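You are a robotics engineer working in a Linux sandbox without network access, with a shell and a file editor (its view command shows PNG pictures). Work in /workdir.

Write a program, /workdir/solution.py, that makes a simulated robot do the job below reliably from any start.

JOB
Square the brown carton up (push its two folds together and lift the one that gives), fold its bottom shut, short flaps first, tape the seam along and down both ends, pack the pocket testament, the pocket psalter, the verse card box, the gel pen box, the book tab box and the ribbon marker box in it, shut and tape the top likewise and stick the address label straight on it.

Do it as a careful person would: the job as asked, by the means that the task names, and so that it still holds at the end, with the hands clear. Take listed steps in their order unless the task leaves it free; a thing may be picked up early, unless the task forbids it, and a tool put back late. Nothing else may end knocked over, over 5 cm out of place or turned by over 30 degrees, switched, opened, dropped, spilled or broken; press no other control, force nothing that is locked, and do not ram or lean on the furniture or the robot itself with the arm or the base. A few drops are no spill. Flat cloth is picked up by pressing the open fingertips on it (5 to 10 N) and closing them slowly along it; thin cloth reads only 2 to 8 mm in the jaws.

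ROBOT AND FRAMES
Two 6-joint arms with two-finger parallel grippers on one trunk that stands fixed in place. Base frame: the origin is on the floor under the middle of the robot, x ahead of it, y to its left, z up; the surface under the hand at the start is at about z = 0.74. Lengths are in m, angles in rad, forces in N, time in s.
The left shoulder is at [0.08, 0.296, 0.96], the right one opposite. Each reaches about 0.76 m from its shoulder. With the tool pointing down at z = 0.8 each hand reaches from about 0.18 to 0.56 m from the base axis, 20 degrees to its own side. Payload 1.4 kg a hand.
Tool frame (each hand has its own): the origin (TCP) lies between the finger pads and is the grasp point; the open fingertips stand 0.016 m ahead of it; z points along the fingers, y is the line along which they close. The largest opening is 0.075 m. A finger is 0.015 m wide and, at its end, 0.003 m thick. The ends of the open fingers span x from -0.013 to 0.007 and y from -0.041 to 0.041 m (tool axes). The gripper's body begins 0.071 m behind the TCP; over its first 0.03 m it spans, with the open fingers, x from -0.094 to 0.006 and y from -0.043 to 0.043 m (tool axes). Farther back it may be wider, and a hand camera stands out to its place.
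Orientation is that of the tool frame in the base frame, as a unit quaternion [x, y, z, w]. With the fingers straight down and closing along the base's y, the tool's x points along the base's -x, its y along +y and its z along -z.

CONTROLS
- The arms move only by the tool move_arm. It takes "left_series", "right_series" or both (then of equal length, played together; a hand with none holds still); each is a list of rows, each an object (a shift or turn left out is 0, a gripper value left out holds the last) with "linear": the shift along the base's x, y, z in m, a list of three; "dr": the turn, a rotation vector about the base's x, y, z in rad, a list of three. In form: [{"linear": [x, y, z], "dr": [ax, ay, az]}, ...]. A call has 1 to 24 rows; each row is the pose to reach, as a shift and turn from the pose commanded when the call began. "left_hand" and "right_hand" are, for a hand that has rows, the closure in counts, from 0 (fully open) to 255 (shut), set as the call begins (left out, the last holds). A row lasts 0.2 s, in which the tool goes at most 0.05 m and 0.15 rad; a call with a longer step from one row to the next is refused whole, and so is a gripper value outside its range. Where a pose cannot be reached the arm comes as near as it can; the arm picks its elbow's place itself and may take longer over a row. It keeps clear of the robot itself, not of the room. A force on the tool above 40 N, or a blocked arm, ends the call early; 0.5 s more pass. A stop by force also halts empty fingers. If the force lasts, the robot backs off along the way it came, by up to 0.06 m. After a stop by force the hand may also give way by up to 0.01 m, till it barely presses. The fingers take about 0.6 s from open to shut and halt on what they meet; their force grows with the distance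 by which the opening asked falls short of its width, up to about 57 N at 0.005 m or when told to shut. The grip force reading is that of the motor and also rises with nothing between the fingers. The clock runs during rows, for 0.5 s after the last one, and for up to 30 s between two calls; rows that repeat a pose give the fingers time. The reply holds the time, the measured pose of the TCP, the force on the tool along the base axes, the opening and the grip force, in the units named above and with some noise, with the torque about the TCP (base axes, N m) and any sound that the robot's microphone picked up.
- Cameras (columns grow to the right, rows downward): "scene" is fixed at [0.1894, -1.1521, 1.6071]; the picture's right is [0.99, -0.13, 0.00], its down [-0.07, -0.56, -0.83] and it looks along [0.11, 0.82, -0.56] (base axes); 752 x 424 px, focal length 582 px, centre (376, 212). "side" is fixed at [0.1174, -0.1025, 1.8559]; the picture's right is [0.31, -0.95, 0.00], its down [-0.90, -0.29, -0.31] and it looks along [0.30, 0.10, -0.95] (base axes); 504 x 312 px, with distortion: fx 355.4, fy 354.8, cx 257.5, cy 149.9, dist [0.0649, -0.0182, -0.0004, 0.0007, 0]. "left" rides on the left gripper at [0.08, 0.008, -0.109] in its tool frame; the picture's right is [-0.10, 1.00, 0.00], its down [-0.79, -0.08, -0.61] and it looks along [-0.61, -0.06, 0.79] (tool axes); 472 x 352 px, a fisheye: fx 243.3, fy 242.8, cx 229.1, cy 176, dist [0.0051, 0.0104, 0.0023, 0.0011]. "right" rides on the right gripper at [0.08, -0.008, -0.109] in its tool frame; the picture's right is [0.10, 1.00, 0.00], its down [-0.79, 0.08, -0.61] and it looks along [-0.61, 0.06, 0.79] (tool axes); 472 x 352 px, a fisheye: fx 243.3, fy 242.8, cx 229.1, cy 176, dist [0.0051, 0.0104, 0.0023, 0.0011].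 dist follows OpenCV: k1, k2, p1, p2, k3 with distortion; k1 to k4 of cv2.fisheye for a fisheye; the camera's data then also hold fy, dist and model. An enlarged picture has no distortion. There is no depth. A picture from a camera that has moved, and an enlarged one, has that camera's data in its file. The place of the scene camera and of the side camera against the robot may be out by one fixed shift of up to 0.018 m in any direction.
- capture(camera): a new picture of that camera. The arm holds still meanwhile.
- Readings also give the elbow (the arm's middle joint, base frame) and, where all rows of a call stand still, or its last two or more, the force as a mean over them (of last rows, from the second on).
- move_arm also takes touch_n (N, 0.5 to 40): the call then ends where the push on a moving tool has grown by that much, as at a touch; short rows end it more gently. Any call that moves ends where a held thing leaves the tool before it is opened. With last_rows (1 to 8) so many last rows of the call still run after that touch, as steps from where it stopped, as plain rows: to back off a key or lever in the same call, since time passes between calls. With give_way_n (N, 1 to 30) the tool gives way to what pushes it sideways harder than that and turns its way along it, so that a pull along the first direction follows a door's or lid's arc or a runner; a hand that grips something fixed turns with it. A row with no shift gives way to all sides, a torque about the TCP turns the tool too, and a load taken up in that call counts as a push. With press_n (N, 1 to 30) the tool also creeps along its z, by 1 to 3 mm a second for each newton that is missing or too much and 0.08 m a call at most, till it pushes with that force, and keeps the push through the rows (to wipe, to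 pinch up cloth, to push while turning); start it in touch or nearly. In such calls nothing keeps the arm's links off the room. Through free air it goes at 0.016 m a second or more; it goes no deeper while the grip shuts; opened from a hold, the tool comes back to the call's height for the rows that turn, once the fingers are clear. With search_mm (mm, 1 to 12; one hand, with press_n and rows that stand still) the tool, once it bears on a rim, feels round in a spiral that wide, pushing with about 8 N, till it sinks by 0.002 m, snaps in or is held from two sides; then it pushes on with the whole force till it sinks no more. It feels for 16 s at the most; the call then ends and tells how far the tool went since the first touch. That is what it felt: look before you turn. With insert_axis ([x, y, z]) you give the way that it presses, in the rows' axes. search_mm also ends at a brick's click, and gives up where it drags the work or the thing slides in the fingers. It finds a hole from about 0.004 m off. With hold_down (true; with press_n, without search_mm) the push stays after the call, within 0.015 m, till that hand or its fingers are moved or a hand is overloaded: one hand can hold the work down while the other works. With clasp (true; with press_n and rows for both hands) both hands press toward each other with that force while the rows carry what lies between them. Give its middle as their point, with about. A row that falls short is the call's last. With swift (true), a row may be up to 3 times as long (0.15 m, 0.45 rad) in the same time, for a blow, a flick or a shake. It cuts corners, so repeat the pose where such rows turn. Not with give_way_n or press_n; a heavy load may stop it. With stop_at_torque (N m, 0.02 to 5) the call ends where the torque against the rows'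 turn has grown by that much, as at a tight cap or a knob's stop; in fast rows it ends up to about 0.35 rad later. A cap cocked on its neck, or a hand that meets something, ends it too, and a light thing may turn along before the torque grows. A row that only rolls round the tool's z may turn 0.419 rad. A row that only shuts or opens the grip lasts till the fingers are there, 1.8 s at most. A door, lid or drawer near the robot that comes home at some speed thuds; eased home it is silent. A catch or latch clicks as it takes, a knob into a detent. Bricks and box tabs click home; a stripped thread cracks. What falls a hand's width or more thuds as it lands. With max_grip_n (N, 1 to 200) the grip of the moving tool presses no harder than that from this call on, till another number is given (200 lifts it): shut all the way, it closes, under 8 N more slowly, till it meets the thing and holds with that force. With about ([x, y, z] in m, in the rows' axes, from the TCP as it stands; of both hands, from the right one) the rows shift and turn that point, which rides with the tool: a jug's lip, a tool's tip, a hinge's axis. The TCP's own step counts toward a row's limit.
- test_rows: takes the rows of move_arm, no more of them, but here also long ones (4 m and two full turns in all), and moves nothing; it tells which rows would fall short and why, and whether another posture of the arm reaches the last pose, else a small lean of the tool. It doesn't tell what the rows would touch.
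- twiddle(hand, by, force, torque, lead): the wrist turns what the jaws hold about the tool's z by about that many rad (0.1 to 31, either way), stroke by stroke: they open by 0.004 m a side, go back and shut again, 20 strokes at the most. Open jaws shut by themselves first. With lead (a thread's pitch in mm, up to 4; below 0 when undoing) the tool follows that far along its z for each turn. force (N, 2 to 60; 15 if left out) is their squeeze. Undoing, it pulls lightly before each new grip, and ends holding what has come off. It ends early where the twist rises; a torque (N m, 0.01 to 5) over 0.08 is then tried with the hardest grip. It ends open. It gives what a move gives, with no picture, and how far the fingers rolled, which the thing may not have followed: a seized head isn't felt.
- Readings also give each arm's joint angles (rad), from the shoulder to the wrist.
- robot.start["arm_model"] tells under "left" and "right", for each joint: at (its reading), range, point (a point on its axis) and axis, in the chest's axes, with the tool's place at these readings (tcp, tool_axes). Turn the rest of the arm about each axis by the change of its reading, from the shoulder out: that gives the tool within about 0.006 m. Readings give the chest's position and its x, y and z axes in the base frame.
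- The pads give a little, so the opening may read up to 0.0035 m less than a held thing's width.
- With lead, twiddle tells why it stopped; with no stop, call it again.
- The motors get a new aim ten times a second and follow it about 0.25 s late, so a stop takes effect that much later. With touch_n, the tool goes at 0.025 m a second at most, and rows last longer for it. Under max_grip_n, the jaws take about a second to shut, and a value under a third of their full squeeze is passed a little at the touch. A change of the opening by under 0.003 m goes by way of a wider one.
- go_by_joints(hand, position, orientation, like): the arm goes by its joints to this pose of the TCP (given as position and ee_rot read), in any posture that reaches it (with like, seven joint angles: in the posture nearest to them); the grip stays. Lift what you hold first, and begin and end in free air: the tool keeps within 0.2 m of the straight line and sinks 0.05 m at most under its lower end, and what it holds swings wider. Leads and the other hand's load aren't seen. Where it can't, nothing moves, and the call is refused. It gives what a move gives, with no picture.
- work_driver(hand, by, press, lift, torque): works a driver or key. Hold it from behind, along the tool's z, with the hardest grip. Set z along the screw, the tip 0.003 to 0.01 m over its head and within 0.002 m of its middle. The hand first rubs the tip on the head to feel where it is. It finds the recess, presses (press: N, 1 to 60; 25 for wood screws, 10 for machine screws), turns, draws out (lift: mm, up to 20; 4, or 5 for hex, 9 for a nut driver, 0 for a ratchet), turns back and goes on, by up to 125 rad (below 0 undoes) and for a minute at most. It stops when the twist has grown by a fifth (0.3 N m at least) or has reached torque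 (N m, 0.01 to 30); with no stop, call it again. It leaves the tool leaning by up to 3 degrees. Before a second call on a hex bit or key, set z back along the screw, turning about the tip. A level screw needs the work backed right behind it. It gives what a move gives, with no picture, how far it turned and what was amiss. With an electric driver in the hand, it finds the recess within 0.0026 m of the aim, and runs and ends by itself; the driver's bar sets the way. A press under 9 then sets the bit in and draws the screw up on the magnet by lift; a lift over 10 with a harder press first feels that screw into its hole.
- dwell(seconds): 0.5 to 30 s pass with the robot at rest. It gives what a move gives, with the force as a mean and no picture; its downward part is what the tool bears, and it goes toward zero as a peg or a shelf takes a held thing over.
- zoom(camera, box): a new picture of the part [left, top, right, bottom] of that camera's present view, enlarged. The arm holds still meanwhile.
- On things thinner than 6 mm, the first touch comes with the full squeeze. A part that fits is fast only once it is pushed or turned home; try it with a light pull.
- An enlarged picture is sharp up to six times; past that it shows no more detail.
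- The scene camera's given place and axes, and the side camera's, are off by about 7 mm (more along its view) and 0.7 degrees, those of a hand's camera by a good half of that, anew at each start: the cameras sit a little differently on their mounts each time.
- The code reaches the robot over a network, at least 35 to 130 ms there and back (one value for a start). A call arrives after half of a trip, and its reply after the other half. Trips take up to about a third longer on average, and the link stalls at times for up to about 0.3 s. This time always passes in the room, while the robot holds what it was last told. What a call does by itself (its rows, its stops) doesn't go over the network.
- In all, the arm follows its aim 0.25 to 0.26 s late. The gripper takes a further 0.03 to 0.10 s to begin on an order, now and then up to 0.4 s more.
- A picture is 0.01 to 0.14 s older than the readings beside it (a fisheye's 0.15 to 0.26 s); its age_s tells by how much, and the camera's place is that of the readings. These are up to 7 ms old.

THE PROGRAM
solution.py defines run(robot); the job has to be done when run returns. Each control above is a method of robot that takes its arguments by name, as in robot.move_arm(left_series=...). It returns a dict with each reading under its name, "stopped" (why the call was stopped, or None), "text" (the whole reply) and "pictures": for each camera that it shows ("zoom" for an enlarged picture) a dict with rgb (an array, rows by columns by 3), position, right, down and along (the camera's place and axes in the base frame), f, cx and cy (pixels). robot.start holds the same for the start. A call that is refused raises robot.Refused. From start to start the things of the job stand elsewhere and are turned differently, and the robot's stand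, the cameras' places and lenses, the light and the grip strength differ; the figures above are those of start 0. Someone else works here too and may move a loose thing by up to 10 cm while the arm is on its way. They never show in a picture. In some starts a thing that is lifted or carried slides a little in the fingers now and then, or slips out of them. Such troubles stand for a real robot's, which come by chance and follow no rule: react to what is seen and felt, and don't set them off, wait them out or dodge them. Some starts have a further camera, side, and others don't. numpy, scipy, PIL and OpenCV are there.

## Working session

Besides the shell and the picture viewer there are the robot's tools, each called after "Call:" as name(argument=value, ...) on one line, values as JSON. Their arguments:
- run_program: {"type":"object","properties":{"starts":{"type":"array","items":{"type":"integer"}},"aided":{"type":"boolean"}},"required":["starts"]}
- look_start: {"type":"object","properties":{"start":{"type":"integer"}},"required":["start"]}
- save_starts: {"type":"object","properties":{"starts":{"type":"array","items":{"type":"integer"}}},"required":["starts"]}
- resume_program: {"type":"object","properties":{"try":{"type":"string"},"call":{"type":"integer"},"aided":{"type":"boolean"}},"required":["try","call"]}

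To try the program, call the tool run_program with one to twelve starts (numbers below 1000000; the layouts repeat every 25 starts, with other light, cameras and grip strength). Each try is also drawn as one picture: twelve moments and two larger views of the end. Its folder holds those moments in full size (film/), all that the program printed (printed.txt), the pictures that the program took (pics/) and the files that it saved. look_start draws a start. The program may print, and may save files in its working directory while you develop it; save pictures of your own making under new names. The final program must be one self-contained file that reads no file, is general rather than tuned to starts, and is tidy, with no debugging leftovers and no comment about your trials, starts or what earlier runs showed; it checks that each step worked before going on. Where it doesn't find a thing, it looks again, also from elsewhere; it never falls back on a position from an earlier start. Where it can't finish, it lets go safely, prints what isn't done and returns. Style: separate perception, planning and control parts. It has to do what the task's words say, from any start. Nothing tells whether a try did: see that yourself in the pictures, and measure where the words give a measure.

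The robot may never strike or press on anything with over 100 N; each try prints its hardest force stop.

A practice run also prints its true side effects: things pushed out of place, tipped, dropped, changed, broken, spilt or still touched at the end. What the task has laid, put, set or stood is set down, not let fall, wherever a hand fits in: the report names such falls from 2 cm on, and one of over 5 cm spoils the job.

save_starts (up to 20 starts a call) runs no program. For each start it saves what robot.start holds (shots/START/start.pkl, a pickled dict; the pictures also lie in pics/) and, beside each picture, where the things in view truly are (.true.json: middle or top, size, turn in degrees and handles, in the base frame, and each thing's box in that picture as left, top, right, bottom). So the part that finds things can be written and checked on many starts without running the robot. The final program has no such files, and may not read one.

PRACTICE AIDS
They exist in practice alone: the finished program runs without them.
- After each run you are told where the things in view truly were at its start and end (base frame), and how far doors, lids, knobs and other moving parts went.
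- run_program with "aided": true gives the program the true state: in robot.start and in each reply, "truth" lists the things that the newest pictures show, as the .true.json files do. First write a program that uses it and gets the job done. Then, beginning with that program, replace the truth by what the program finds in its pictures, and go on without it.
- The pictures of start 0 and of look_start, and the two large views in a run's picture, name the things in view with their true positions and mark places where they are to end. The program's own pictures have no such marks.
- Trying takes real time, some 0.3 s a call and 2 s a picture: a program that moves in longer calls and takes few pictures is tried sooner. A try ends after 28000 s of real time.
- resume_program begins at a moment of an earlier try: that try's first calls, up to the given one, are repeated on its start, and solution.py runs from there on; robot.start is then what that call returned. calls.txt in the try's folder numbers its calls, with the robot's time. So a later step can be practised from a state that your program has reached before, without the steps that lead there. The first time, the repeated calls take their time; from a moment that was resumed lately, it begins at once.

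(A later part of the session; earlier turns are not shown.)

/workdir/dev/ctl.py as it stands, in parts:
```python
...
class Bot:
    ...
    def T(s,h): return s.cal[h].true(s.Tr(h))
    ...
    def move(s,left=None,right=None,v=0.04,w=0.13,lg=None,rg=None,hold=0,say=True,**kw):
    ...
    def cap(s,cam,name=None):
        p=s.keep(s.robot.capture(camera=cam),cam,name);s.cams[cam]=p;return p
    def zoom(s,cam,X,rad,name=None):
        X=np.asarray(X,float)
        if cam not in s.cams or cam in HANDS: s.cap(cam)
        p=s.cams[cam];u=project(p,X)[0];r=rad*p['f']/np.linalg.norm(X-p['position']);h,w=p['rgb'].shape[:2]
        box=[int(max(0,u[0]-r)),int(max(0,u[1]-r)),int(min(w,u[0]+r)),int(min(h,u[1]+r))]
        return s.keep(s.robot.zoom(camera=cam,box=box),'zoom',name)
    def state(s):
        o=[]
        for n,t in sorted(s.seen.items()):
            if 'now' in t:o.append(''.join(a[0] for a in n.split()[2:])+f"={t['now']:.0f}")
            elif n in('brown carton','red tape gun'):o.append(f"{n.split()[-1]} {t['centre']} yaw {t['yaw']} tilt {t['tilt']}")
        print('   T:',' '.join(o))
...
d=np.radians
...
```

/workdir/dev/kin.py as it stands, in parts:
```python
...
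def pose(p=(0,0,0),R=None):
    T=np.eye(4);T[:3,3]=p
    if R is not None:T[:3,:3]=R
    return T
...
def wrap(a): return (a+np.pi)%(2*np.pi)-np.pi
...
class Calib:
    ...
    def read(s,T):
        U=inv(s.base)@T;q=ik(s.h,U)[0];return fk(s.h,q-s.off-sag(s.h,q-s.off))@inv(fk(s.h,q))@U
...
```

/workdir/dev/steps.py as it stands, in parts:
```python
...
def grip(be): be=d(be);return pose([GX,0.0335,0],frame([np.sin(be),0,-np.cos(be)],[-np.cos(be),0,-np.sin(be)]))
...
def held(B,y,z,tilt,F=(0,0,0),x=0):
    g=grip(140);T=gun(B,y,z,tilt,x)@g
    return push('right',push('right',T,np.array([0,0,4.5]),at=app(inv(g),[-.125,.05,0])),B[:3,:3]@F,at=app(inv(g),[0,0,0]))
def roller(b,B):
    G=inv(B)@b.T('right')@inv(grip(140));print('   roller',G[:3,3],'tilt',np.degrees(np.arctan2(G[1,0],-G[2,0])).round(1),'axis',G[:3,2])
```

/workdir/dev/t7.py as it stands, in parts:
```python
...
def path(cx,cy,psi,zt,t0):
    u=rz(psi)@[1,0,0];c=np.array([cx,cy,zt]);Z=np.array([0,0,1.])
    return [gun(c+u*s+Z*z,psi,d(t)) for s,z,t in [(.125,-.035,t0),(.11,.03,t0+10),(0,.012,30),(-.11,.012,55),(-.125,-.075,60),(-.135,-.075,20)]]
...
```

View /workdir/view/a.png

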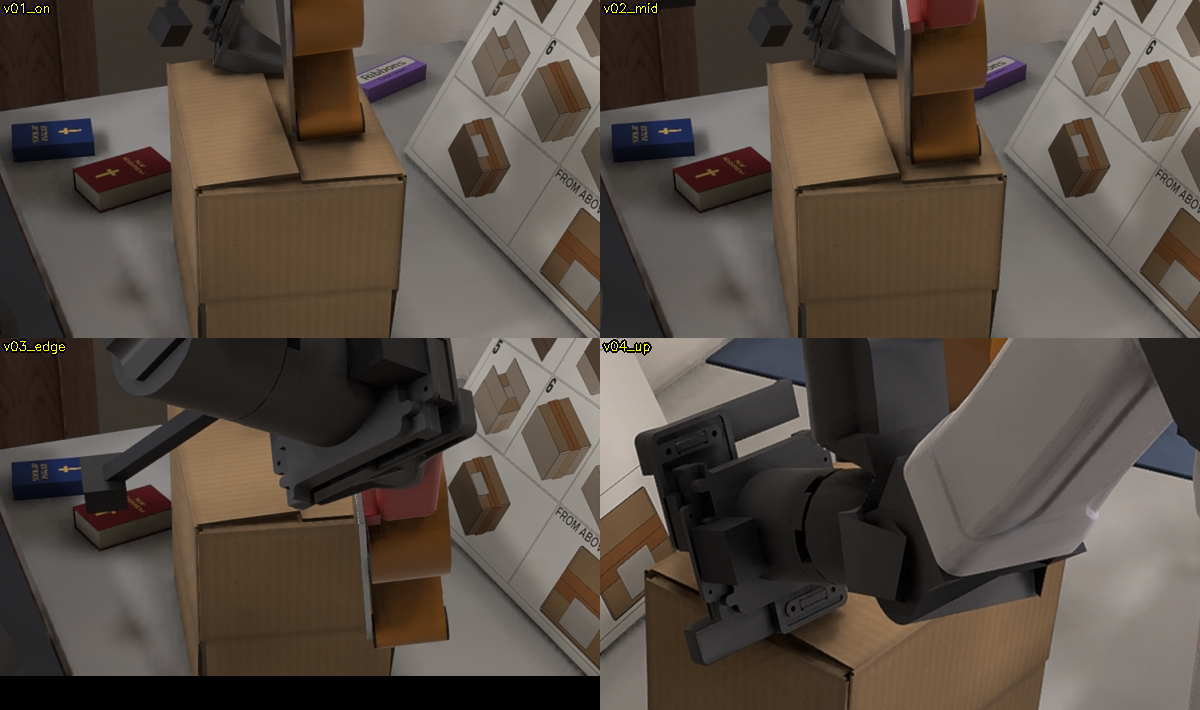

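```bash
cd /workdir; python3 - <<'E'
s=open('dev/steps.py').read()
s=s.replace("g=grip(140);T","g=HOLD['g'];T").replace("inv(grip(140))","inv(HOLD['g'])")
s+='''HOLD={'g':grip(140)}
def fitgrip(b):
    from scipy.optimize import least_squares
    t=b.truth['red tape gun'];T=b.T('right')
    def g(x): return pose([x[1],x[3],x[2]])@grip(x[0])
    def res(x):
        G=T@inv(g(x))
        return np.r_[(app(G,[-.1415,.0505,0])-t['centre'])/.001,(np.degrees(np.arccos(abs(G[2,2])))-t['tilt'])/.4,wrap(np.arctan2(G[1,0],G[0,0])-d(t['yaw']))*np.hypot(*G[:2,0])/d(.3),np.array(x[1:])/[.01,.01,.001]]
    r=least_squares(res,[b.mem.get('be',133),0,0,0],x_scale=[1,.001,.001,.001]);print('   grip',r.x,r.fun.round(1));HOLD['g']=b.mem['g']=g(r.x);b.mem['be']=r.x[0]
'''
open('dev/steps.py','w').write(s)
E
cat > solution.py <<'E'
import sys; sys.path.insert(0,'/workdir/dev')
from steps import *
def run(robot):
    b=Bot(robot,10,33,69)
    def look(n,y=-.06):
        b.zoom('scene',app(B,[0,y,0.02]),0.1,n)
    b.cap('scene');fitgrip(b)
    c=b.truth['brown carton'];B=b.mem['B']=pose([*c['centre'][:2],.918],rz(d(c['yaw']+90)))@pose([.0765,0,0])
    for t in (10,-15,60):
        b.move(right=held(B,-.04,.04,t),hold=2);b.state();roller(b,B)
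        b.move(right=held(B,-.04,.012,t,[0,0,-15]),v=.005,w=.04,hold=8);roller(b,B);look('on')
        b.move(right=held(B,-.075,.012,t,[0,-1,-15]),v=.005,w=.04,hold=4);roller(b,B)
        b.move(right=held(B,-.08,.045,t),v=.005,w=.04,hold=4);look('up')
E

```

```text
(no output)
```

Call:
resume_program(try="033_start10", call=69, aided=true)

```text
start 10: the program ran to its end; ended at 191 s after 20 calls; force stops 0; side effects: kit carton back bottom is still touched; kit gun is still touched; picture: runs/034_start10/film.png
truly, at the start (base frame, m): brown carton middle [0.387, -0.009, 0.742], turned -100.0 degrees; pocket testament middle [0.304, 0.186, 0.752], turned -78.0 degrees; brown carton inside top [0.343, -0.001, 0.818], turned -100.0 degrees; pocket psalter middle [0.255, 0.299, 0.749], turned 80.0 degrees; verse card box middle [0.423, 0.167, 0.752], turned -91.0 degrees; gel pen box middle [0.547, 0.259, 0.751], turned -179.0 degrees; book tab box middle [0.431, 0.303, 0.75], turned -149.0 degrees; ribbon marker box middle [0.648, 0.311, 0.75], turned -68.0 degrees; address label middle [0.446, -0.493, 0.815], turned -92.0 degrees; brown carton back bottom flap middle [0.274, -0.142, 0.751], turned to 0.0 degrees (shut 90.0, open 0.0); brown carton front bottom flap middle [0.3, 0.006, 0.742], turned to 0.0 degrees (shut 90.0, open 0.0); brown carton left bottom flap middle [0.309, 0.04, 0.748], turned to 0.0 degrees (shut 90.0, open 0.0); brown carton right bottom flap middle [0.272, -0.177, 0.744], turned to -0.0 degrees (shut 90.0, open 0.0); brown carton back wall middle [0.362, -0.157, 0.751], turned to 178.0 degrees (shut 90.0, open 0.0); brown carton left wall middle [0.393, 0.026, 0.748], turned to 2.0 degrees (shut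 90.0, open 0.0); brown carton right wall middle [0.356, -0.192, 0.744], turned to 2.0 degrees (shut 90.0, open 0.0)
truly, at the end (base frame, m): brown carton middle [0.312, -0.016, 0.866], turned -100.0 degrees; pocket testament middle [0.304, 0.186, 0.752], turned -78.0 degrees; brown carton inside top [0.388, -0.029, 0.911], turned -100.0 degrees; pocket psalter middle [0.255, 0.299, 0.749], turned 80.0 degrees; verse card box middle [0.423, 0.167, 0.752], turned -91.0 degrees; gel pen box middle [0.547, 0.259, 0.751], turned -179.0 degrees; book tab box middle [0.431, 0.303, 0.75], turned -149.0 degrees; ribbon marker box middle [0.648, 0.311, 0.75], turned -68.0 degrees; address label middle [0.446, -0.493, 0.815], turned -92.0 degrees; brown carton left bottom flap middle [0.399, 0.042, 0.913], turned to 90.0 degrees (shut 90.0, open 0.0); brown carton back bottom flap middle [0.426, -0.038, 0.917], turned to 90.3 degrees (shut 90.0, open 0.0); brown carton left wall middle [0.407, 0.08, 0.866], turned to 88.6 degrees (shut 90.0, open 0.0); brown carton front bottom flap middle [0.35, -0.022, 0.917], turned to 90.3 degrees (shut 90.0, open 0.0); brown carton back wall middle [0.463, -0.045, 0.866], turned to 91.4 degrees (shut 90.0, open 0.0); red tape gun middle [0.343, -0.218, 1.076], turned 77.0 degrees; brown carton right bottom flap middle [0.376, -0.103, 0.913], turned to 90.0 degrees (shut 90.0, open 0.0)
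truly, parts that move: brown carton back bottom flap turns from 90 (shut) to 0 (open) degrees: 0 at the start, 0 to 90.4 on the way, 90.3 at the end; brown carton front bottom flap turns from 90 (shut) to 0 (open) degrees: 0 at the start, 0 to 90.5 on the way, 90.3 at the end; brown carton left bottom flap turns from 90 (shut) to 0 (open) degrees: 0 at the start, 0 to 91.2 on the way, 90 at the end; brown carton right bottom flap turns from 90 (shut) to 0 (open) degrees: -0 at the start, -0 to 91.5 on the way, 90 at the end; brown carton back wall turns from 90 (shut) to 0 (open) degrees: 178 at the start, 90.6 to 178 on the way, 91.4 at the end; brown carton left wall turns from 90 (shut) to 0 (open) degrees: 2 at the start, 2 to 89.4 on the way, 88.6 at the end; brown carton right wall turns from 90 (shut) to 0 (open) degrees: 2 at the start, 2 to 88.6 on the way, 88.6 at the end
#72 t=147.7 r p=[ 0.3493 -0.0948  1.1658] e=[10.6  4.1 15.6] er=[ 2.5 -4.9 -0.5] F=[-3.7 -1.1 17.7] w=0.0217
   roller [-0.0145 -0.0592  0.0068] tilt 7.4 axis [ 0.9994  0.0205 -0.0287]
#74 t=150.9 r p=[ 0.3485 -0.1187  1.1679] e=[22.2 22.4 20.1] er=[ 8.  -7.2 -1.8] F=[-0.6  3.  13.8] w=0.0217
   TEXT ['heard: rip']
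   roller [-0.009  -0.0683  0.0092] tilt 10.9 axis [ 0.9997  0.0016 -0.0227]
#75 t=155.5 r p=[ 0.3491 -0.1262  1.205 ] e=[-8.7 -3.8 -8.3] er=[-2.2  2.7  1. ] F=[2.3 1.5 0.7] w=0.0217
   TEXT ['heard: rip']
  !! margin right 4 6 [ 55.  37. -65. 110.  45.  58.] -0.378
#77 t=157.7 r p=[ 0.3959 -0.0181  1.1493] e=[ -0.6 -45.2   9.7] er=[-15.5  -1.6   1. ] F=[ -6.9 -14.3   3.2] w=0.022
   TEXT ['heard: rip']
   T: carton [0.311, -0.021, 0.866] yaw -100.0 tilt 90 bbf=90 bw=91 fbf=90 lbf=90 lw=89 rbf=90 gun [0.421, -0.029, 1.058] yaw -55.0 tilt 78
   roller [ 0.0843 -0.0397  0.0109] tilt -8.6 axis [0.9643 0.0257 0.2634]
  !! margin right 14 23 [ 55.  40. -65. 104.  36.  63.] -0.276
#78 t=162.9 r p=[ 0.4042 -0.0047  1.1427] e=[ 17.8 -61.6  36.7] er=[-21.7 -10.7   0.7] F=[-4.2 -9.1 21.4] w=0.0227
   roller [ 0.0943 -0.0247  0.0058] tilt -8.7 axis [0.9583 0.0248 0.2848]
  !! margin right 17 22 [ 53.  38. -66. 107.  36.  59.] -0.327
#80 t=168.0 r p=[ 0.4082 -0.0157  1.1491] e=[ 14.2 -53.1  24. ] er=[-18.1  -8.3  -0.7] F=[-0.4 -2.5 15.2] w=0.0226
   roller [ 0.0941 -0.0252  0.0075] tilt -6.1 axis [0.9656 0.0011 0.2602]
  !! margin right 22 27 [ 53.  34. -66. 111.  45.  54.] -0.403
#82 t=174.5 r p=[ 0.4068 -0.0197  1.1615] e=[  5.3 -24.2  -1. ] er=[-10.6  -0.2   0.9] F=[  1.2 -11.8 -12.7] w=0.0222
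#84 t=177.2 r p=[ 0.3217 -0.264   1.1047] e=[  1.6  -3.8 -13.3] er=[-2.4  2.1 -2.1] F=[ 0.   1.3 -2.5] w=0.0218
   TEXT ['heard: snap']
   T: carton [0.313, -0.016, 0.866] yaw -100.0 tilt 90 bbf=90 bw=91 fbf=90 lbf=90 lw=89 rbf=90 gun [0.35, -0.177, 1.07] yaw 78.0 tilt 90
   roller [ 0.0007 -0.0386  0.0373] tilt 59.8 axis [ 0.9999 -0.0092 -0.01  ]
#85 t=182.4 r p=[ 0.3226 -0.2695  1.0725] e=[-1.6 20.2 22.7] er=[10.3 -0.6  2.3] F=[ 1.1 -1.1 10. ] w=0.0221
   TEXT ['heard: rip']
   roller [ 0.005  -0.0475  0.0007] tilt 58.5 axis [ 0.9998 -0.0177 -0.0054]
#87 t=185.8 r p=[ 0.3171 -0.307   1.0732] e=[-5.3 29.7 23.4] er=[14.5  0.1  2.5] F=[2.5 2.7 7.7] w=0.0222
   TEXT ['heard: rip']
   roller [ 0.011  -0.0876 -0.0011] tilt 57.7 axis [ 0.9995 -0.0329  0.0007]
#88 t=190.6 r p=[ 0.3139 -0.3043  1.1098] e=[  3.3  -6.7 -13. ] er=[-3.7  1.2 -1.6] F=[-1.3 -0.9 -5.4] w=0.0217
```

```bash
cd /workdir; tools/v 3 480
```

```text
(no output)
```

View /workdir/view/a.png

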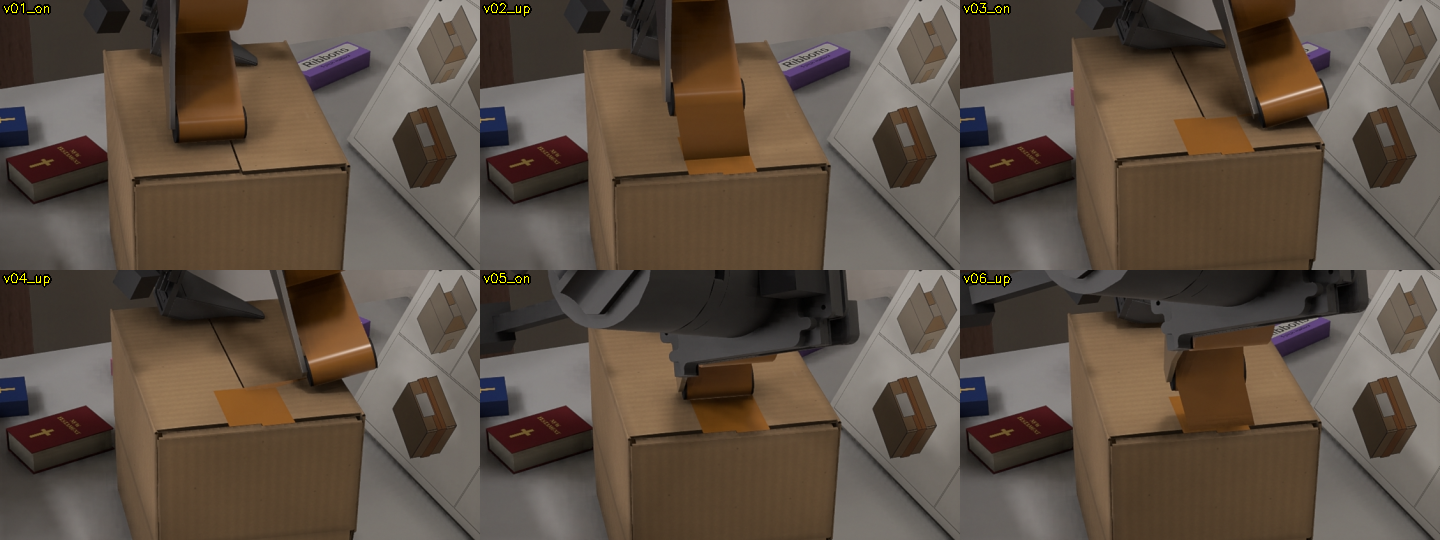

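```bash
cd /workdir
cat > solution.py <<'E'
import sys; sys.path.insert(0,'/workdir/dev')
from steps import *
def run(robot):
    b=Bot(robot,10,34,89);B=b.mem['B'];HOLD['g']=b.mem['g']
    def look(n,y=-.12):
        b.zoom('scene',app(B,[0,y,-0.02]),0.1,n)
    b.cap('scene');fitgrip(b)
    c=b.truth['brown carton'];B=b.mem['B']=pose([*c['centre'][:2],.918],rz(d(c['yaw']+90)))@pose([.0765,0,0])
    for y,z,t in [(-.14,.04,50),(-.17,.015,45),(-.175,-.02,45),(-.165,-.05,45)]+[(-.165,-.05,t) for t in (35,25,15,5,-5)]:
        b.move(right=held(B,y,z,t),v=.008,w=.05,hold=2);b.state();roller(b,B)
        if 'snap' in b.r['text']:break
    b.move(right=[held(B,-.2,0,20),held(B,-.2,.06,20,x=.08)]);look('a');b.zoom('side',app(B,[0,-.11,0]),0.12,'up')
E
tools/dry
```

```text
dry ok
```

Call:
resume_program(try="034_start10", call=89, aided=true)

```text
start 10: the program ran to its end; ended at 211 s after 14 calls; force stops 0; side effects: kit carton back bottom is still touched; kit gun is still touched; picture: runs/035_start10/film.png
truly, at the start (base frame, m): brown carton middle [0.387, -0.009, 0.742], turned -100.0 degrees; pocket testament middle [0.304, 0.186, 0.752], turned -78.0 degrees; brown carton inside top [0.343, -0.001, 0.818], turned -100.0 degrees; pocket psalter middle [0.255, 0.299, 0.749], turned 80.0 degrees; verse card box middle [0.423, 0.167, 0.752], turned -91.0 degrees; gel pen box middle [0.547, 0.259, 0.751], turned -179.0 degrees; book tab box middle [0.431, 0.303, 0.75], turned -149.0 degrees; ribbon marker box middle [0.648, 0.311, 0.75], turned -68.0 degrees; address label middle [0.446, -0.493, 0.815], turned -92.0 degrees; brown carton back bottom flap middle [0.274, -0.142, 0.751], turned to 0.0 degrees (shut 90.0, open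 0.0); brown carton front bottom flap middle [0.3, 0.006, 0.742], turned to 0.0 degrees (shut 90.0, open 0.0); brown carton left bottom flap middle [0.309, 0.04, 0.748], turned to 0.0 degrees (shut 90.0, open 0.0); brown carton right bottom flap middle [0.272, -0.177, 0.744], turned to -0.0 degrees (shut 90.0, open 0.0); brown carton back wall middle [0.362, -0.157, 0.751], turned to 178.0 degrees (shut 90.0, open 0.0); brown carton left wall middle [0.393, 0.026, 0.748], turned to 2.0 degrees (shut 90.0, open 0.0); brown carton right wall middle [0.356, -0.192, 0.744], turned to 2.0 degrees (shut 90.0, open 0.0)
truly, at the end (base frame, m): brown carton middle [0.312, -0.016, 0.866], turned -100.0 degrees; pocket testament middle [0.304, 0.186, 0.752], turned -78.0 degrees; brown carton inside top [0.388, -0.029, 0.911], turned -100.0 degrees; pocket psalter middle [0.255, 0.299, 0.749], turned 80.0 degrees; verse card box middle [0.423, 0.167, 0.752], turned -91.0 degrees; gel pen box middle [0.547, 0.259, 0.751], turned -179.0 degrees; book tab box middle [0.431, 0.303, 0.75], turned -149.0 degrees; ribbon marker box middle [0.648, 0.311, 0.75], turned -68.0 degrees; address label middle [0.446, -0.493, 0.815], turned -92.0 degrees; brown carton left bottom flap middle [0.399, 0.042, 0.913], turned to 90.0 degrees (shut 90.0, open 0.0); brown carton back bottom flap middle [0.425, -0.039, 0.917], turned to 90.3 degrees (shut 90.0, open 0.0); brown carton left wall middle [0.406, 0.079, 0.866], turned to 88.5 degrees (shut 90.0, open 0.0); brown carton front bottom flap middle [0.35, -0.023, 0.917], turned to 90.1 degrees (shut 90.0, open 0.0); brown carton back wall middle [0.463, -0.046, 0.866], turned to 91.5 degrees (shut 90.0, open 0.0); red tape gun middle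 [0.432, -0.239, 1.13], turned 78.0 degrees; brown carton right bottom flap middle [0.376, -0.104, 0.913], turned to 90.0 degrees (shut 90.0, open 0.0)
truly, parts that move: brown carton back bottom flap turns from 90 (shut) to 0 (open) degrees: 0 at the start, 0 to 90.4 on the way, 90.3 at the end; brown carton front bottom flap turns from 90 (shut) to 0 (open) degrees: 0 at the start, 0 to 90.5 on the way, 90.1 at the end; brown carton left bottom flap turns from 90 (shut) to 0 (open) degrees: 0 at the start, 0 to 91.2 on the way, 90 at the end; brown carton right bottom flap turns from 90 (shut) to 0 (open) degrees: -0 at the start, -0 to 91.5 on the way, 90 at the end; brown carton back wall turns from 90 (shut) to 0 (open) degrees: 178 at the start, 91.2 to 178 on the way, 91.5 at the end; brown carton left wall turns from 90 (shut) to 0 (open) degrees: 2 at the start, 2 to 88.8 on the way, 88.5 at the end; brown carton right wall turns from 90 (shut) to 0 (open) degrees: 2 at the start, 2 to 2 on the way, 2 at the end
 -0.257, 1.07] yaw 80.0 tilt 89
   roller [ 0.0022 -0.1664  0.0176] tilt 45.4 axis [0.9999 0.0064 0.0132]
#93 t=196.4 r p=[ 0.3246 -0.3422  1.0894] e=[ -0.4  -8.1 -10.3] er=[-3.4  1.5 -0.7] F=[ 2.1 -1.8 -2.5] w=0.022
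   T: carton [0.312, -0.016, 0.866] yaw -100.0 tilt 90 bbf=90 bw=92 fbf=90 lbf=90 lw=89 rbf=90 gun [0.346, -0.265, 1.033] yaw 80.0 tilt 89
   roller [ 0.001  -0.1758 -0.0204] tilt 44.8 axis [1.     0.0035 0.0031]
#94 t=198.2 r p=[ 0.3263 -0.3311  1.0616] e=[-0.6 -6.4 -8.1] er=[-2.9  1.1 -0.5] F=[ 1.9 -4.2 -1.7] w=0.022
   T: carton [0.312, -0.016, 0.866] yaw -100.0 tilt 90 bbf=90 bw=92 fbf=90 lbf=90 lw=88 rbf=90 gun [0.348, -0.255, 1.006] yaw 80.0 tilt 89
   roller [ 0.0012 -0.1629 -0.0469] tilt 45.3 axis [0.9999 0.0097 0.0098]
#95 t=200.3 r p=[ 0.3336 -0.2958  1.0828] e=[-2.9 -3.9 -9.2] er=[-2.1  1.6 -0.4] F=[ 1.  -0.5 -6.6] w=0.022
   T: carton [0.312, -0.016, 0.866] yaw -100.0 tilt 90 bbf=90 bw=92 fbf=90 lbf=90 lw=88 rbf=90 gun [0.354, -0.231, 1.013] yaw 79.0 tilt 89
   roller [ 0.0041 -0.1633 -0.0485] tilt 35.0 axis [0.9999 0.0081 0.0152]
#96 t=202.5 r p=[ 0.3405 -0.2578  1.1002] e=[-6.6 -3.5 -9.1] er=[-1.5  2.4  0.4] F=[-2.7 -0.5 -8.6] w=0.022
   T: carton [0.312, -0.016, 0.866] yaw -100.0 tilt 90 bbf=90 bw=92 fbf=90 lbf=90 lw=88 rbf=90 gun [0.359, -0.204, 1.02] yaw 79.0 tilt 89
   roller [ 0.0046 -0.1618 -0.0462] tilt 25.4 axis [0.9998 0.0128 0.0157]
#97 t=204.7 r p=[ 0.3482 -0.2172  1.1072] e=[ -7.2  -3.5 -10.4] er=[-1.6  2.8  0.8] F=[-1.5 -0.7 -5.9] w=0.022
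   T: carton [0.312, -0.016, 0.866] yaw -100.0 tilt 90 bbf=90 bw=92 fbf=90 lbf=90 lw=88 rbf=90 gun [0.364, -0.178, 1.019] yaw 78.0 tilt 89
   roller [ 0.0044 -0.1608 -0.0482] tilt 15.5 axis [0.9999 0.0102 0.0096]
#98 t=206.8 r p=[ 0.3549 -0.1786  1.1094] e=[-6.2 -4.9 -6.8] er=[-2.   2.1  0.5] F=[-2.1 -3.7 -6.7] w=0.022
   T: carton [0.312, -0.016, 0.866] yaw -100.0 tilt 90 bbf=90 bw=92 fbf=90 lbf=90 lw=88 rbf=90 gun [0.368, -0.157, 1.015] yaw 66.0 tilt 89
   roller [ 0.0062 -0.1666 -0.0475] tilt 4.8 axis [ 0.9999 -0.0002  0.0157]
#99 t=208.8 r p=[ 0.3628 -0.1478  1.1089] e=[ -3.1 -11.8   1. ] er=[-3.9  0.4  0.6] F=[-2.7 -6.3  0. ] w=0.022
   T: carton [0.312, -0.016, 0.866] yaw -100.0 tilt 90 bbf=90 bw=92 fbf=90 lbf=90 lw=88 rbf=90 gun [0.376, -0.149, 1.012] yaw -81.0 tilt 87
   roller [ 0.0151 -0.1871 -0.0387] tilt -7.9 axis [0.999  0.0022 0.044 ]
#100 t=211.0 r p=[ 0.4158 -0.2872  1.2158] e=[-6.3 -3.6 -7.7] er=[-1.5  2.4 -0.4] F=[ -3.7   1.5 -10.7] w=0.022
   TEXT ['heard: snap']
```

```bash
cd /workdir; tools/v 2 600; head -12 runs/035*/printed.txt
```

```text
   grip [131.5214   0.0079  -0.0084   0.0002] [-0.   0.2  0.1  3.3 -1.3  0.8 -0.8  0.2]
#91 t=192.8 r p=[ 0.3274 -0.3225  1.1367] e=[  0.5  -7.  -10.2] er=[-3.2  0.8 -0.9] F=[-1.1  0.8 -8. ] w=0.022
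   T: carton [0.312, -0.016, 0.866] yaw -100.0 tilt 90 bbf=90 bw=91 fbf=90 lbf=90 lw=89 rbf=90 gun [0.35, -0.242, 1.088] yaw 80.0 tilt 89
   roller [ 0.0016 -0.1385  0.0413] tilt 50.2 axis [0.9999 0.0044 0.0115]
#92 t=194.4 r p=[ 0.3256 -0.3347  1.126 ] e=[-0.1 -5.5 -8.6] er=[-2.9  0.8 -0.6] F=[ 0.8 -0.5 -1.6] w=0.022
   T: carton [0.312, -0.016, 0.866] yaw -100.0 tilt 90 bbf=90 bw=91 fbf=90 lbf=90 lw=89 rbf=90 gun [0.347, -0.257, 1.07] yaw 80.0 tilt 89
   roller [ 0.0022 -0.1664  0.0176] tilt 45.4 axis [0.9999 0.0064 0.0132]
#93 t=196.4 r p=[ 0.3246 -0.3422  1.0894] e=[ -0.4  -8.1 -10.3] er=[-3.4  1.5 -0.7] F=[ 2.1 -1.8 -2.5] w=0.022
   T: carton [0.312, -0.016, 0.866] yaw -100.0 tilt 90 bbf=90 bw=92 fbf=90 lbf=90 lw=89 rbf=90 gun [0.346, -0.265, 1.033] yaw 80.0 tilt 89
   roller [ 0.001  -0.1758 -0.0204] tilt 44.8 axis [1.     0.0035 0.0031]
#94 t=198.2 r p=[ 0.3263 -0.3311  1.0616] e=[-0.6 -6.4 -8.1] er=[-2.9  1.1 -0.5] F=[ 1.9 -4.2 -1.7] w=0.022
   T: carton [0.312, -0.016, 0.866] yaw -100.0 tilt 90 bbf=90 bw=92 fbf=90 lbf=90 lw=88 rbf=90 gun [0.348, -0.255, 1.006] yaw 80.0 tilt 89
```

View /workdir/view/a.png

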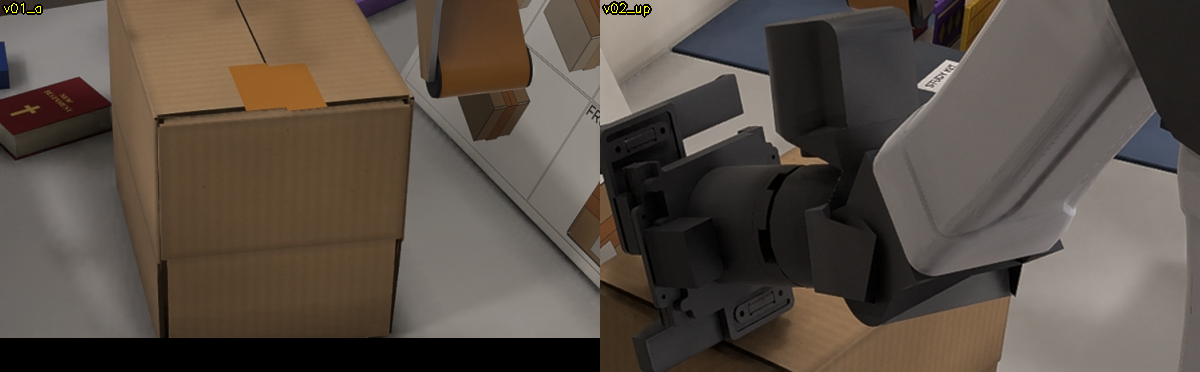

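```bash
cd /workdir; cat > solution.py <<'E'
import sys; sys.path.insert(0,'/workdir/dev')
from steps import *
def run(robot):
    b=Bot(robot,10,34,89);B=b.mem['B'];HOLD['g']=b.mem['g']
    def look(n,y=-.1):
        b.zoom('scene',app(B,[0,y,-0.02]),0.1,n)
    b.cap('scene');fitgrip(b)
    c=b.truth['brown carton'];B=b.mem['B']=pose([*c['centre'][:2],.918],rz(d(c['yaw']+90)))@pose([.0765,0,0])
    def go(y,z,t,F=(0,0,0),x=0):
        b.move(right=held(B,y,z,t,F,x),v=.006,w=.05,hold=2,say=False);print(y,z,t,F,b.F('right'),end='');roller(b,B)
        return 'snap' in b.r['text']
    for y in np.arange(-.14,-.3,-.015):
        if go(round(y,3),.04,40):break
    look('a')
    go(-.15,-.02,70)
    for F in (0,3,6,9): go(-.125,-.02,70,(0,F,0))
    for z in (-.035,-.05,-.065): go(-.125,z,70,(0,9,0))
    go(-.125,-.055,70);go(-.14,-.055,60)
    for t in (45,30,15):
        if go(-.15,-.055,t):break
    for y in (-.17,-.19,-.21,-.23,-.25):
        if go(y,-.055,15):break
    go(-.22,0,20,x=.1);look('b')
E
tools/dry
```

```text
  !! margin right 2 5 [-49.  -2. -17.  91. -57. -15.] -0.05 line [10, 13]
  !! margin right 2 4 [-52.   1. -20.  95. -58. -19.] -0.115 line [10, 13]
  !! margin right 2 5 [-54.   4. -24.  98. -58. -23.] -0.181 line [10, 13]
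dry ok
```

Call:
resume_program(try="034_start10", call=89, aided=true)

```text
start 10: the program ran to its end; ended at 244 s after 28 calls; force stops 0; side effects: kit carton back bottom is still touched; kit gun is still touched; picture: runs/036_start10/film.png
truly, at the start (base frame, m): brown carton middle [0.387, -0.009, 0.742], turned -100.0 degrees; pocket testament middle [0.304, 0.186, 0.752], turned -78.0 degrees; brown carton inside top [0.343, -0.001, 0.818], turned -100.0 degrees; pocket psalter middle [0.255, 0.299, 0.749], turned 80.0 degrees; verse card box middle [0.423, 0.167, 0.752], turned -91.0 degrees; gel pen box middle [0.547, 0.259, 0.751], turned -179.0 degrees; book tab box middle [0.431, 0.303, 0.75], turned -149.0 degrees; ribbon marker box middle [0.648, 0.311, 0.75], turned -68.0 degrees; address label middle [0.446, -0.493, 0.815], turned -92.0 degrees; brown carton back bottom flap middle [0.274, -0.142, 0.751], turned to 0.0 degrees (shut 90.0, open 0.0); brown carton front bottom flap middle [0.3, 0.006, 0.742], turned to 0.0 degrees (shut 90.0, open 0.0); brown carton left bottom flap middle [0.309, 0.04, 0.748], turned to 0.0 degrees (shut 90.0, open 0.0); brown carton right bottom flap middle [0.272, -0.177, 0.744], turned to -0.0 degrees (shut 90.0, open 0.0); brown carton back wall middle [0.362, -0.157, 0.751], turned to 178.0 degrees (shut 90.0, open 0.0); brown carton left wall middle [0.393, 0.026, 0.748], turned to 2.0 degrees (shut 90.0, open 0.0); brown carton right wall middle [0.356, -0.192, 0.744], turned to 2.0 degrees (shut 90.0, open 0.0)
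truly, at the end (base frame, m): brown carton middle [0.312, -0.016, 0.866], turned -100.0 degrees; pocket testament middle [0.304, 0.186, 0.752], turned -78.0 degrees; brown carton inside top [0.387, -0.029, 0.911], turned -100.0 degrees; pocket psalter middle [0.255, 0.299, 0.749], turned 80.0 degrees; verse card box middle [0.423, 0.167, 0.752], turned -91.0 degrees; gel pen box middle [0.547, 0.259, 0.751], turned -179.0 degrees; book tab box middle [0.431, 0.303, 0.75], turned -149.0 degrees; ribbon marker box middle [0.648, 0.311, 0.75], turned -68.0 degrees; address label middle [0.446, -0.493, 0.815], turned -92.0 degrees; brown carton left bottom flap middle [0.398, 0.041, 0.913], turned to 90.0 degrees (shut 90.0, open 0.0); brown carton back bottom flap middle [0.425, -0.04, 0.917], turned to 90.3 degrees (shut 90.0, open 0.0); brown carton left wall middle [0.406, 0.079, 0.866], turned to 88.3 degrees (shut 90.0, open 0.0); brown carton front bottom flap middle [0.349, -0.023, 0.917], turned to 89.8 degrees (shut 90.0, open 0.0); brown carton back wall middle [0.462, -0.046, 0.866], turned to 91.7 degrees (shut 90.0, open 0.0); red tape gun middle [0.449, -0.264, 1.069], turned 77.0 degrees; brown carton right bottom flap middle [0.376, -0.104, 0.913], turned to 90.0 degrees (shut 90.0, open 0.0)
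truly, parts that move: brown carton back bottom flap turns from 90 (shut) to 0 (open) degrees: 0 at the start, 0 to 90.3 on the way, 90.3 at the end; brown carton front bottom flap turns from 90 (shut) to 0 (open) degrees: 0 at the start, 0 to 90.3 on the way, 89.8 at the end; brown carton left bottom flap turns from 90 (shut) to 0 (open) degrees: 0 at the start, 0 to 90 on the way, 90 at the end; brown carton right bottom flap turns from 90 (shut) to 0 (open) degrees: -0 at the start, -0 to 90 on the way, 90 at the end; brown carton back wall turns from 90 (shut) to 0 (open) degrees: 178 at the start, 91.4 to 178 on the way, 91.7 at the end; brown carton left wall turns from 90 (shut) to 0 (open) degrees: 2 at the start, 2 to 88.6 on the way, 88.3 at the end; brown carton right wall turns from 90 (shut) to 0 (open) degrees: 2 at the start, 2 to 2 on the way, 2 at the end
.0399] tilt 39.7 axis [ 1.     -0.0028  0.0016]
-0.2 0.04 40 (0, 0, 0) [-0.4  3.8 -8.6]   roller [ 0.0026 -0.2013  0.038 ] tilt 39.4 axis [ 1.     -0.0043  0.0035]
   TEXT ['heard: snap']
-0.215 0.04 40 (0, 0, 0) [-0.8  3.3 -8.5]   roller [ 0.0022 -0.2174  0.0382] tilt 39.2 axis [1.     0.0003 0.0026]
-0.15 -0.02 70 (0, 0, 0) [-0.5  3.2 -3.8]   roller [ 0.0004 -0.1516 -0.0241] tilt 69.2 axis [ 1.     -0.0002 -0.0016]
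-0.125 -0.02 70 (0, 0, 0) [ 0.3 -4.4 -3.8]   roller [ 0.0001 -0.126  -0.0248] tilt 69.5 axis [1.     0.0036 0.0034]
-0.125 -0.02 70 (0, 3, 0) [-1.3  2.8 -3.4]   roller [ 0.0003 -0.1241 -0.0215] tilt 69.9 axis [ 1.     -0.0002 -0.0031]
   TEXT ['heard: rip']
-0.125 -0.02 70 (0, 6, 0) [ 0.8 -0.4 -5.1]   roller [ 0.0007 -0.1229 -0.0206] tilt 70.0 axis [ 1.     -0.0004 -0.0022]
-0.125 -0.02 70 (0, 9, 0) [  0.3 -10.7  -3.6]   roller [ 0.0037 -0.1209 -0.0184] tilt 70.6 axis [ 0.9999 -0.0121 -0.002 ]
   TEXT ['heard: rip']
-0.125 -0.035 70 (0, 9, 0) [ 1.1 -4.8 -1.7]   roller [ 0.0034 -0.121  -0.0326] tilt 70.6 axis [ 0.9999 -0.0124 -0.0047]
-0.125 -0.05 70 (0, 9, 0) [ 0.6 -6.8 -5.5]   roller [-0.0049 -0.121  -0.0504] tilt 70.6 axis [ 0.9999  0.0065 -0.0105]
-0.125 -0.065 70 (0, 9, 0) [-0.8 -4.8 -1.9]   roller [-0.0048 -0.1207 -0.0628] tilt 70.7 axis [ 0.9999  0.0054 -0.0126]
-0.125 -0.055 70 (0, 0, 0) [ 0.3 -4.5 -4.5]   roller [ 0.0006 -0.1254 -0.0579] tilt 69.7 axis [ 1.     -0.0004  0.0036]
-0.14 -0.055 60 (0, 0, 0) [-0.3 -0.4 -6.8]   roller [ 0.003  -0.1396 -0.0561] tilt 59.9 axis [0.9998 0.0018 0.0186]
-0.15 -0.055 45 (0, 0, 0) [ 0.8 -0.9 -5.3]   roller [ 0.0034 -0.1481 -0.0544] tilt 45.1 axis [0.9999 0.006  0.013 ]
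-0.15 -0.055 30 (0, 0, 0) [-3.1 -1.2 -8.4]   roller [ 0.0039 -0.1483 -0.0523] tilt 30.0 axis [0.9999 0.007  0.0148]
-0.15 -0.055 15 (0, 0, 0) [-2.7 -3.6 -8.8]   roller [ 0.0065 -0.1515 -0.0521] tilt 14.8 axis [0.9998 0.0069 0.0174]
-0.17 -0.055 15 (0, 0, 0) [ 0.6  1.6 -4.5]   roller [ 0.0051 -0.1663 -0.0531] tilt 15.4 axis [ 1.     -0.0012  0.0081]
-0.19 -0.055 15 (0, 0, 0) [ 2.3  1.5 -0.4]   roller [ 0.0053 -0.1872 -0.0521] tilt 15.4 axis [ 0.9999 -0.007   0.0108]
-0.21 -0.055 15 (0, 0, 0) [ 3.4  0.4 -1.2]   roller [ 0.0052 -0.2087 -0.054 ] tilt 15.0 axis [ 0.9999 -0.002   0.0127]
   TEXT ['heard: snap']
-0.23 -0.055 15 (0, 0, 0) [-0.7  1.9 -7.3]   roller [ 0.0056 -0.2288 -0.053 ] tilt 15.1 axis [ 0.9999 -0.004   0.0112]
-0.22 0 20 (0, 0, 0) [-3.6  2.  -9.3]   roller [ 0.1043 -0.2216  0.0023] tilt 19.5 axis [ 0.9999 -0.0064  0.0115]
```

```bash
cd /workdir; tools/v 2 600; head -14 runs/036*/printed.txt
```

```text
   grip [131.5214   0.0079  -0.0084   0.0002] [-0.   0.2  0.1  3.3 -1.3  0.8 -0.8  0.2]
-0.14 0.04 40 (0, 0, 0) [-2.5  1.2 -9.3]   roller [ 0.002  -0.1369  0.0418] tilt 40.1 axis [0.9999 0.005  0.0142]
-0.155 0.04 40 (0, 0, 0) [-1.2  2.5 -7.7]   roller [ 0.0039 -0.1556  0.0395] tilt 39.6 axis [ 1.     -0.0044  0.009 ]
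-0.17 0.04 40 (0, 0, 0) [-0.1  2.8 -9.2]   roller [ 0.0045 -0.1718  0.0389] tilt 39.5 axis [ 0.9999 -0.003   0.0098]
-0.185 0.04 40 (0, 0, 0) [ 1.6 -1.1 -0.4]   roller [ 0.0029 -0.1865  0.0399] tilt 39.7 axis [ 1.     -0.0028  0.0016]
-0.2 0.04 40 (0, 0, 0) [-0.4  3.8 -8.6]   roller [ 0.0026 -0.2013  0.038 ] tilt 39.4 axis [ 1.     -0.0043  0.0035]
   TEXT ['heard: snap']
-0.215 0.04 40 (0, 0, 0) [-0.8  3.3 -8.5]   roller [ 0.0022 -0.2174  0.0382] tilt 39.2 axis [1.     0.0003 0.0026]
-0.15 -0.02 70 (0, 0, 0) [-0.5  3.2 -3.8]   roller [ 0.0004 -0.1516 -0.0241] tilt 69.2 axis [ 1.     -0.0002 -0.0016]
-0.125 -0.02 70 (0, 0, 0) [ 0.3 -4.4 -3.8]   roller [ 0.0001 -0.126  -0.0248] tilt 69.5 axis [1.     0.0036 0.0034]
-0.125 -0.02 70 (0, 3, 0) [-1.3  2.8 -3.4]   roller [ 0.0003 -0.1241 -0.0215] tilt 69.9 axis [ 1.     -0.0002 -0.0031]
   TEXT ['heard: rip']
-0.125 -0.02 70 (0, 6, 0) [ 0.8 -0.4 -5.1]   roller [ 0.0007 -0.1229 -0.0206] tilt 70.0 axis [ 1.     -0.0004 -0.0022]
-0.125 -0.02 70 (0, 9, 0) [  0.3 -10.7  -3.6]   roller [ 0.0037 -0.1209 -0.0184] tilt 70.6 axis [ 0.9999 -0.0121 -0.002 ]
```

View /workdir/view/a.png

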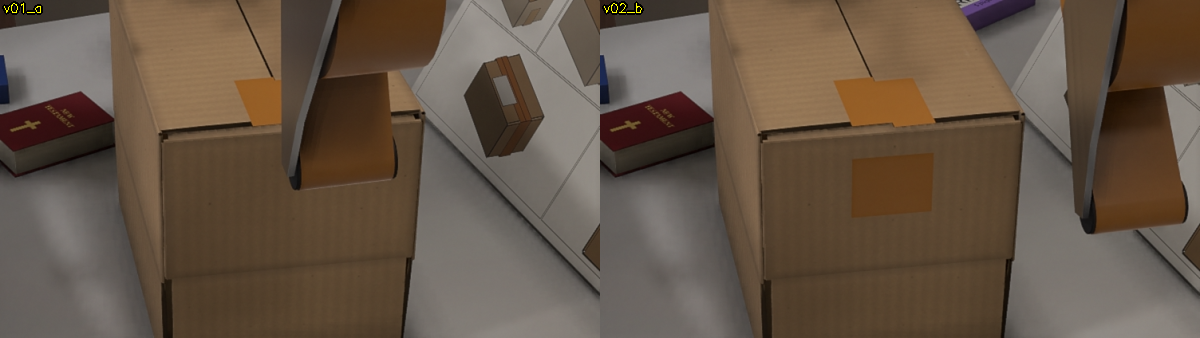

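```bash
cd /workdir
cat > solution.py <<'E'
import sys; sys.path.insert(0,'/workdir/dev')
from steps import *
def run(robot):
    b=Bot(robot,10,36,117);B=b.mem['B'];HOLD['g']=b.mem['g']
    def look(n,y=-.07):
        b.zoom('scene',app(B,[0,y,-0.0]),0.1,n)
    b.cap('scene')
    def go(y,z,t,F=(0,0,0),x=0):
        b.move(right=held(B,y,z,t,F,x),v=.008,w=.06,hold=2,say=False);print(y,z,t,F,b.F('right'),end='');roller(b,B)
        return 'snap' in b.r['text']
    go(-.2,.05,35);go(0,.04,40)
    for F in (0,2,4,6):go(0,.012,40,(0,0,-F))
    go(0,.025,40);go(-.06,.025,45);go(-.06,.012,45,(0,0,-6));go(-.06,.03,45);go(-.14,.03,60);go(-.135,-.008,70)
    go(-.125,-.008,70,(0,5,0));go(-.125,-.055,70,(0,5,0))
    for t in (50,40,30,20,12):
        if go(-.125,-.055,t,(0,5,0)):break
    b.zoom('side',app(B,[0,-.11,0]),0.12,'up')
    go(-.15,-.05,20);go(-.15,0,20,x=.08);look('b')
E
tools/dry
```

```text
dry ok
```

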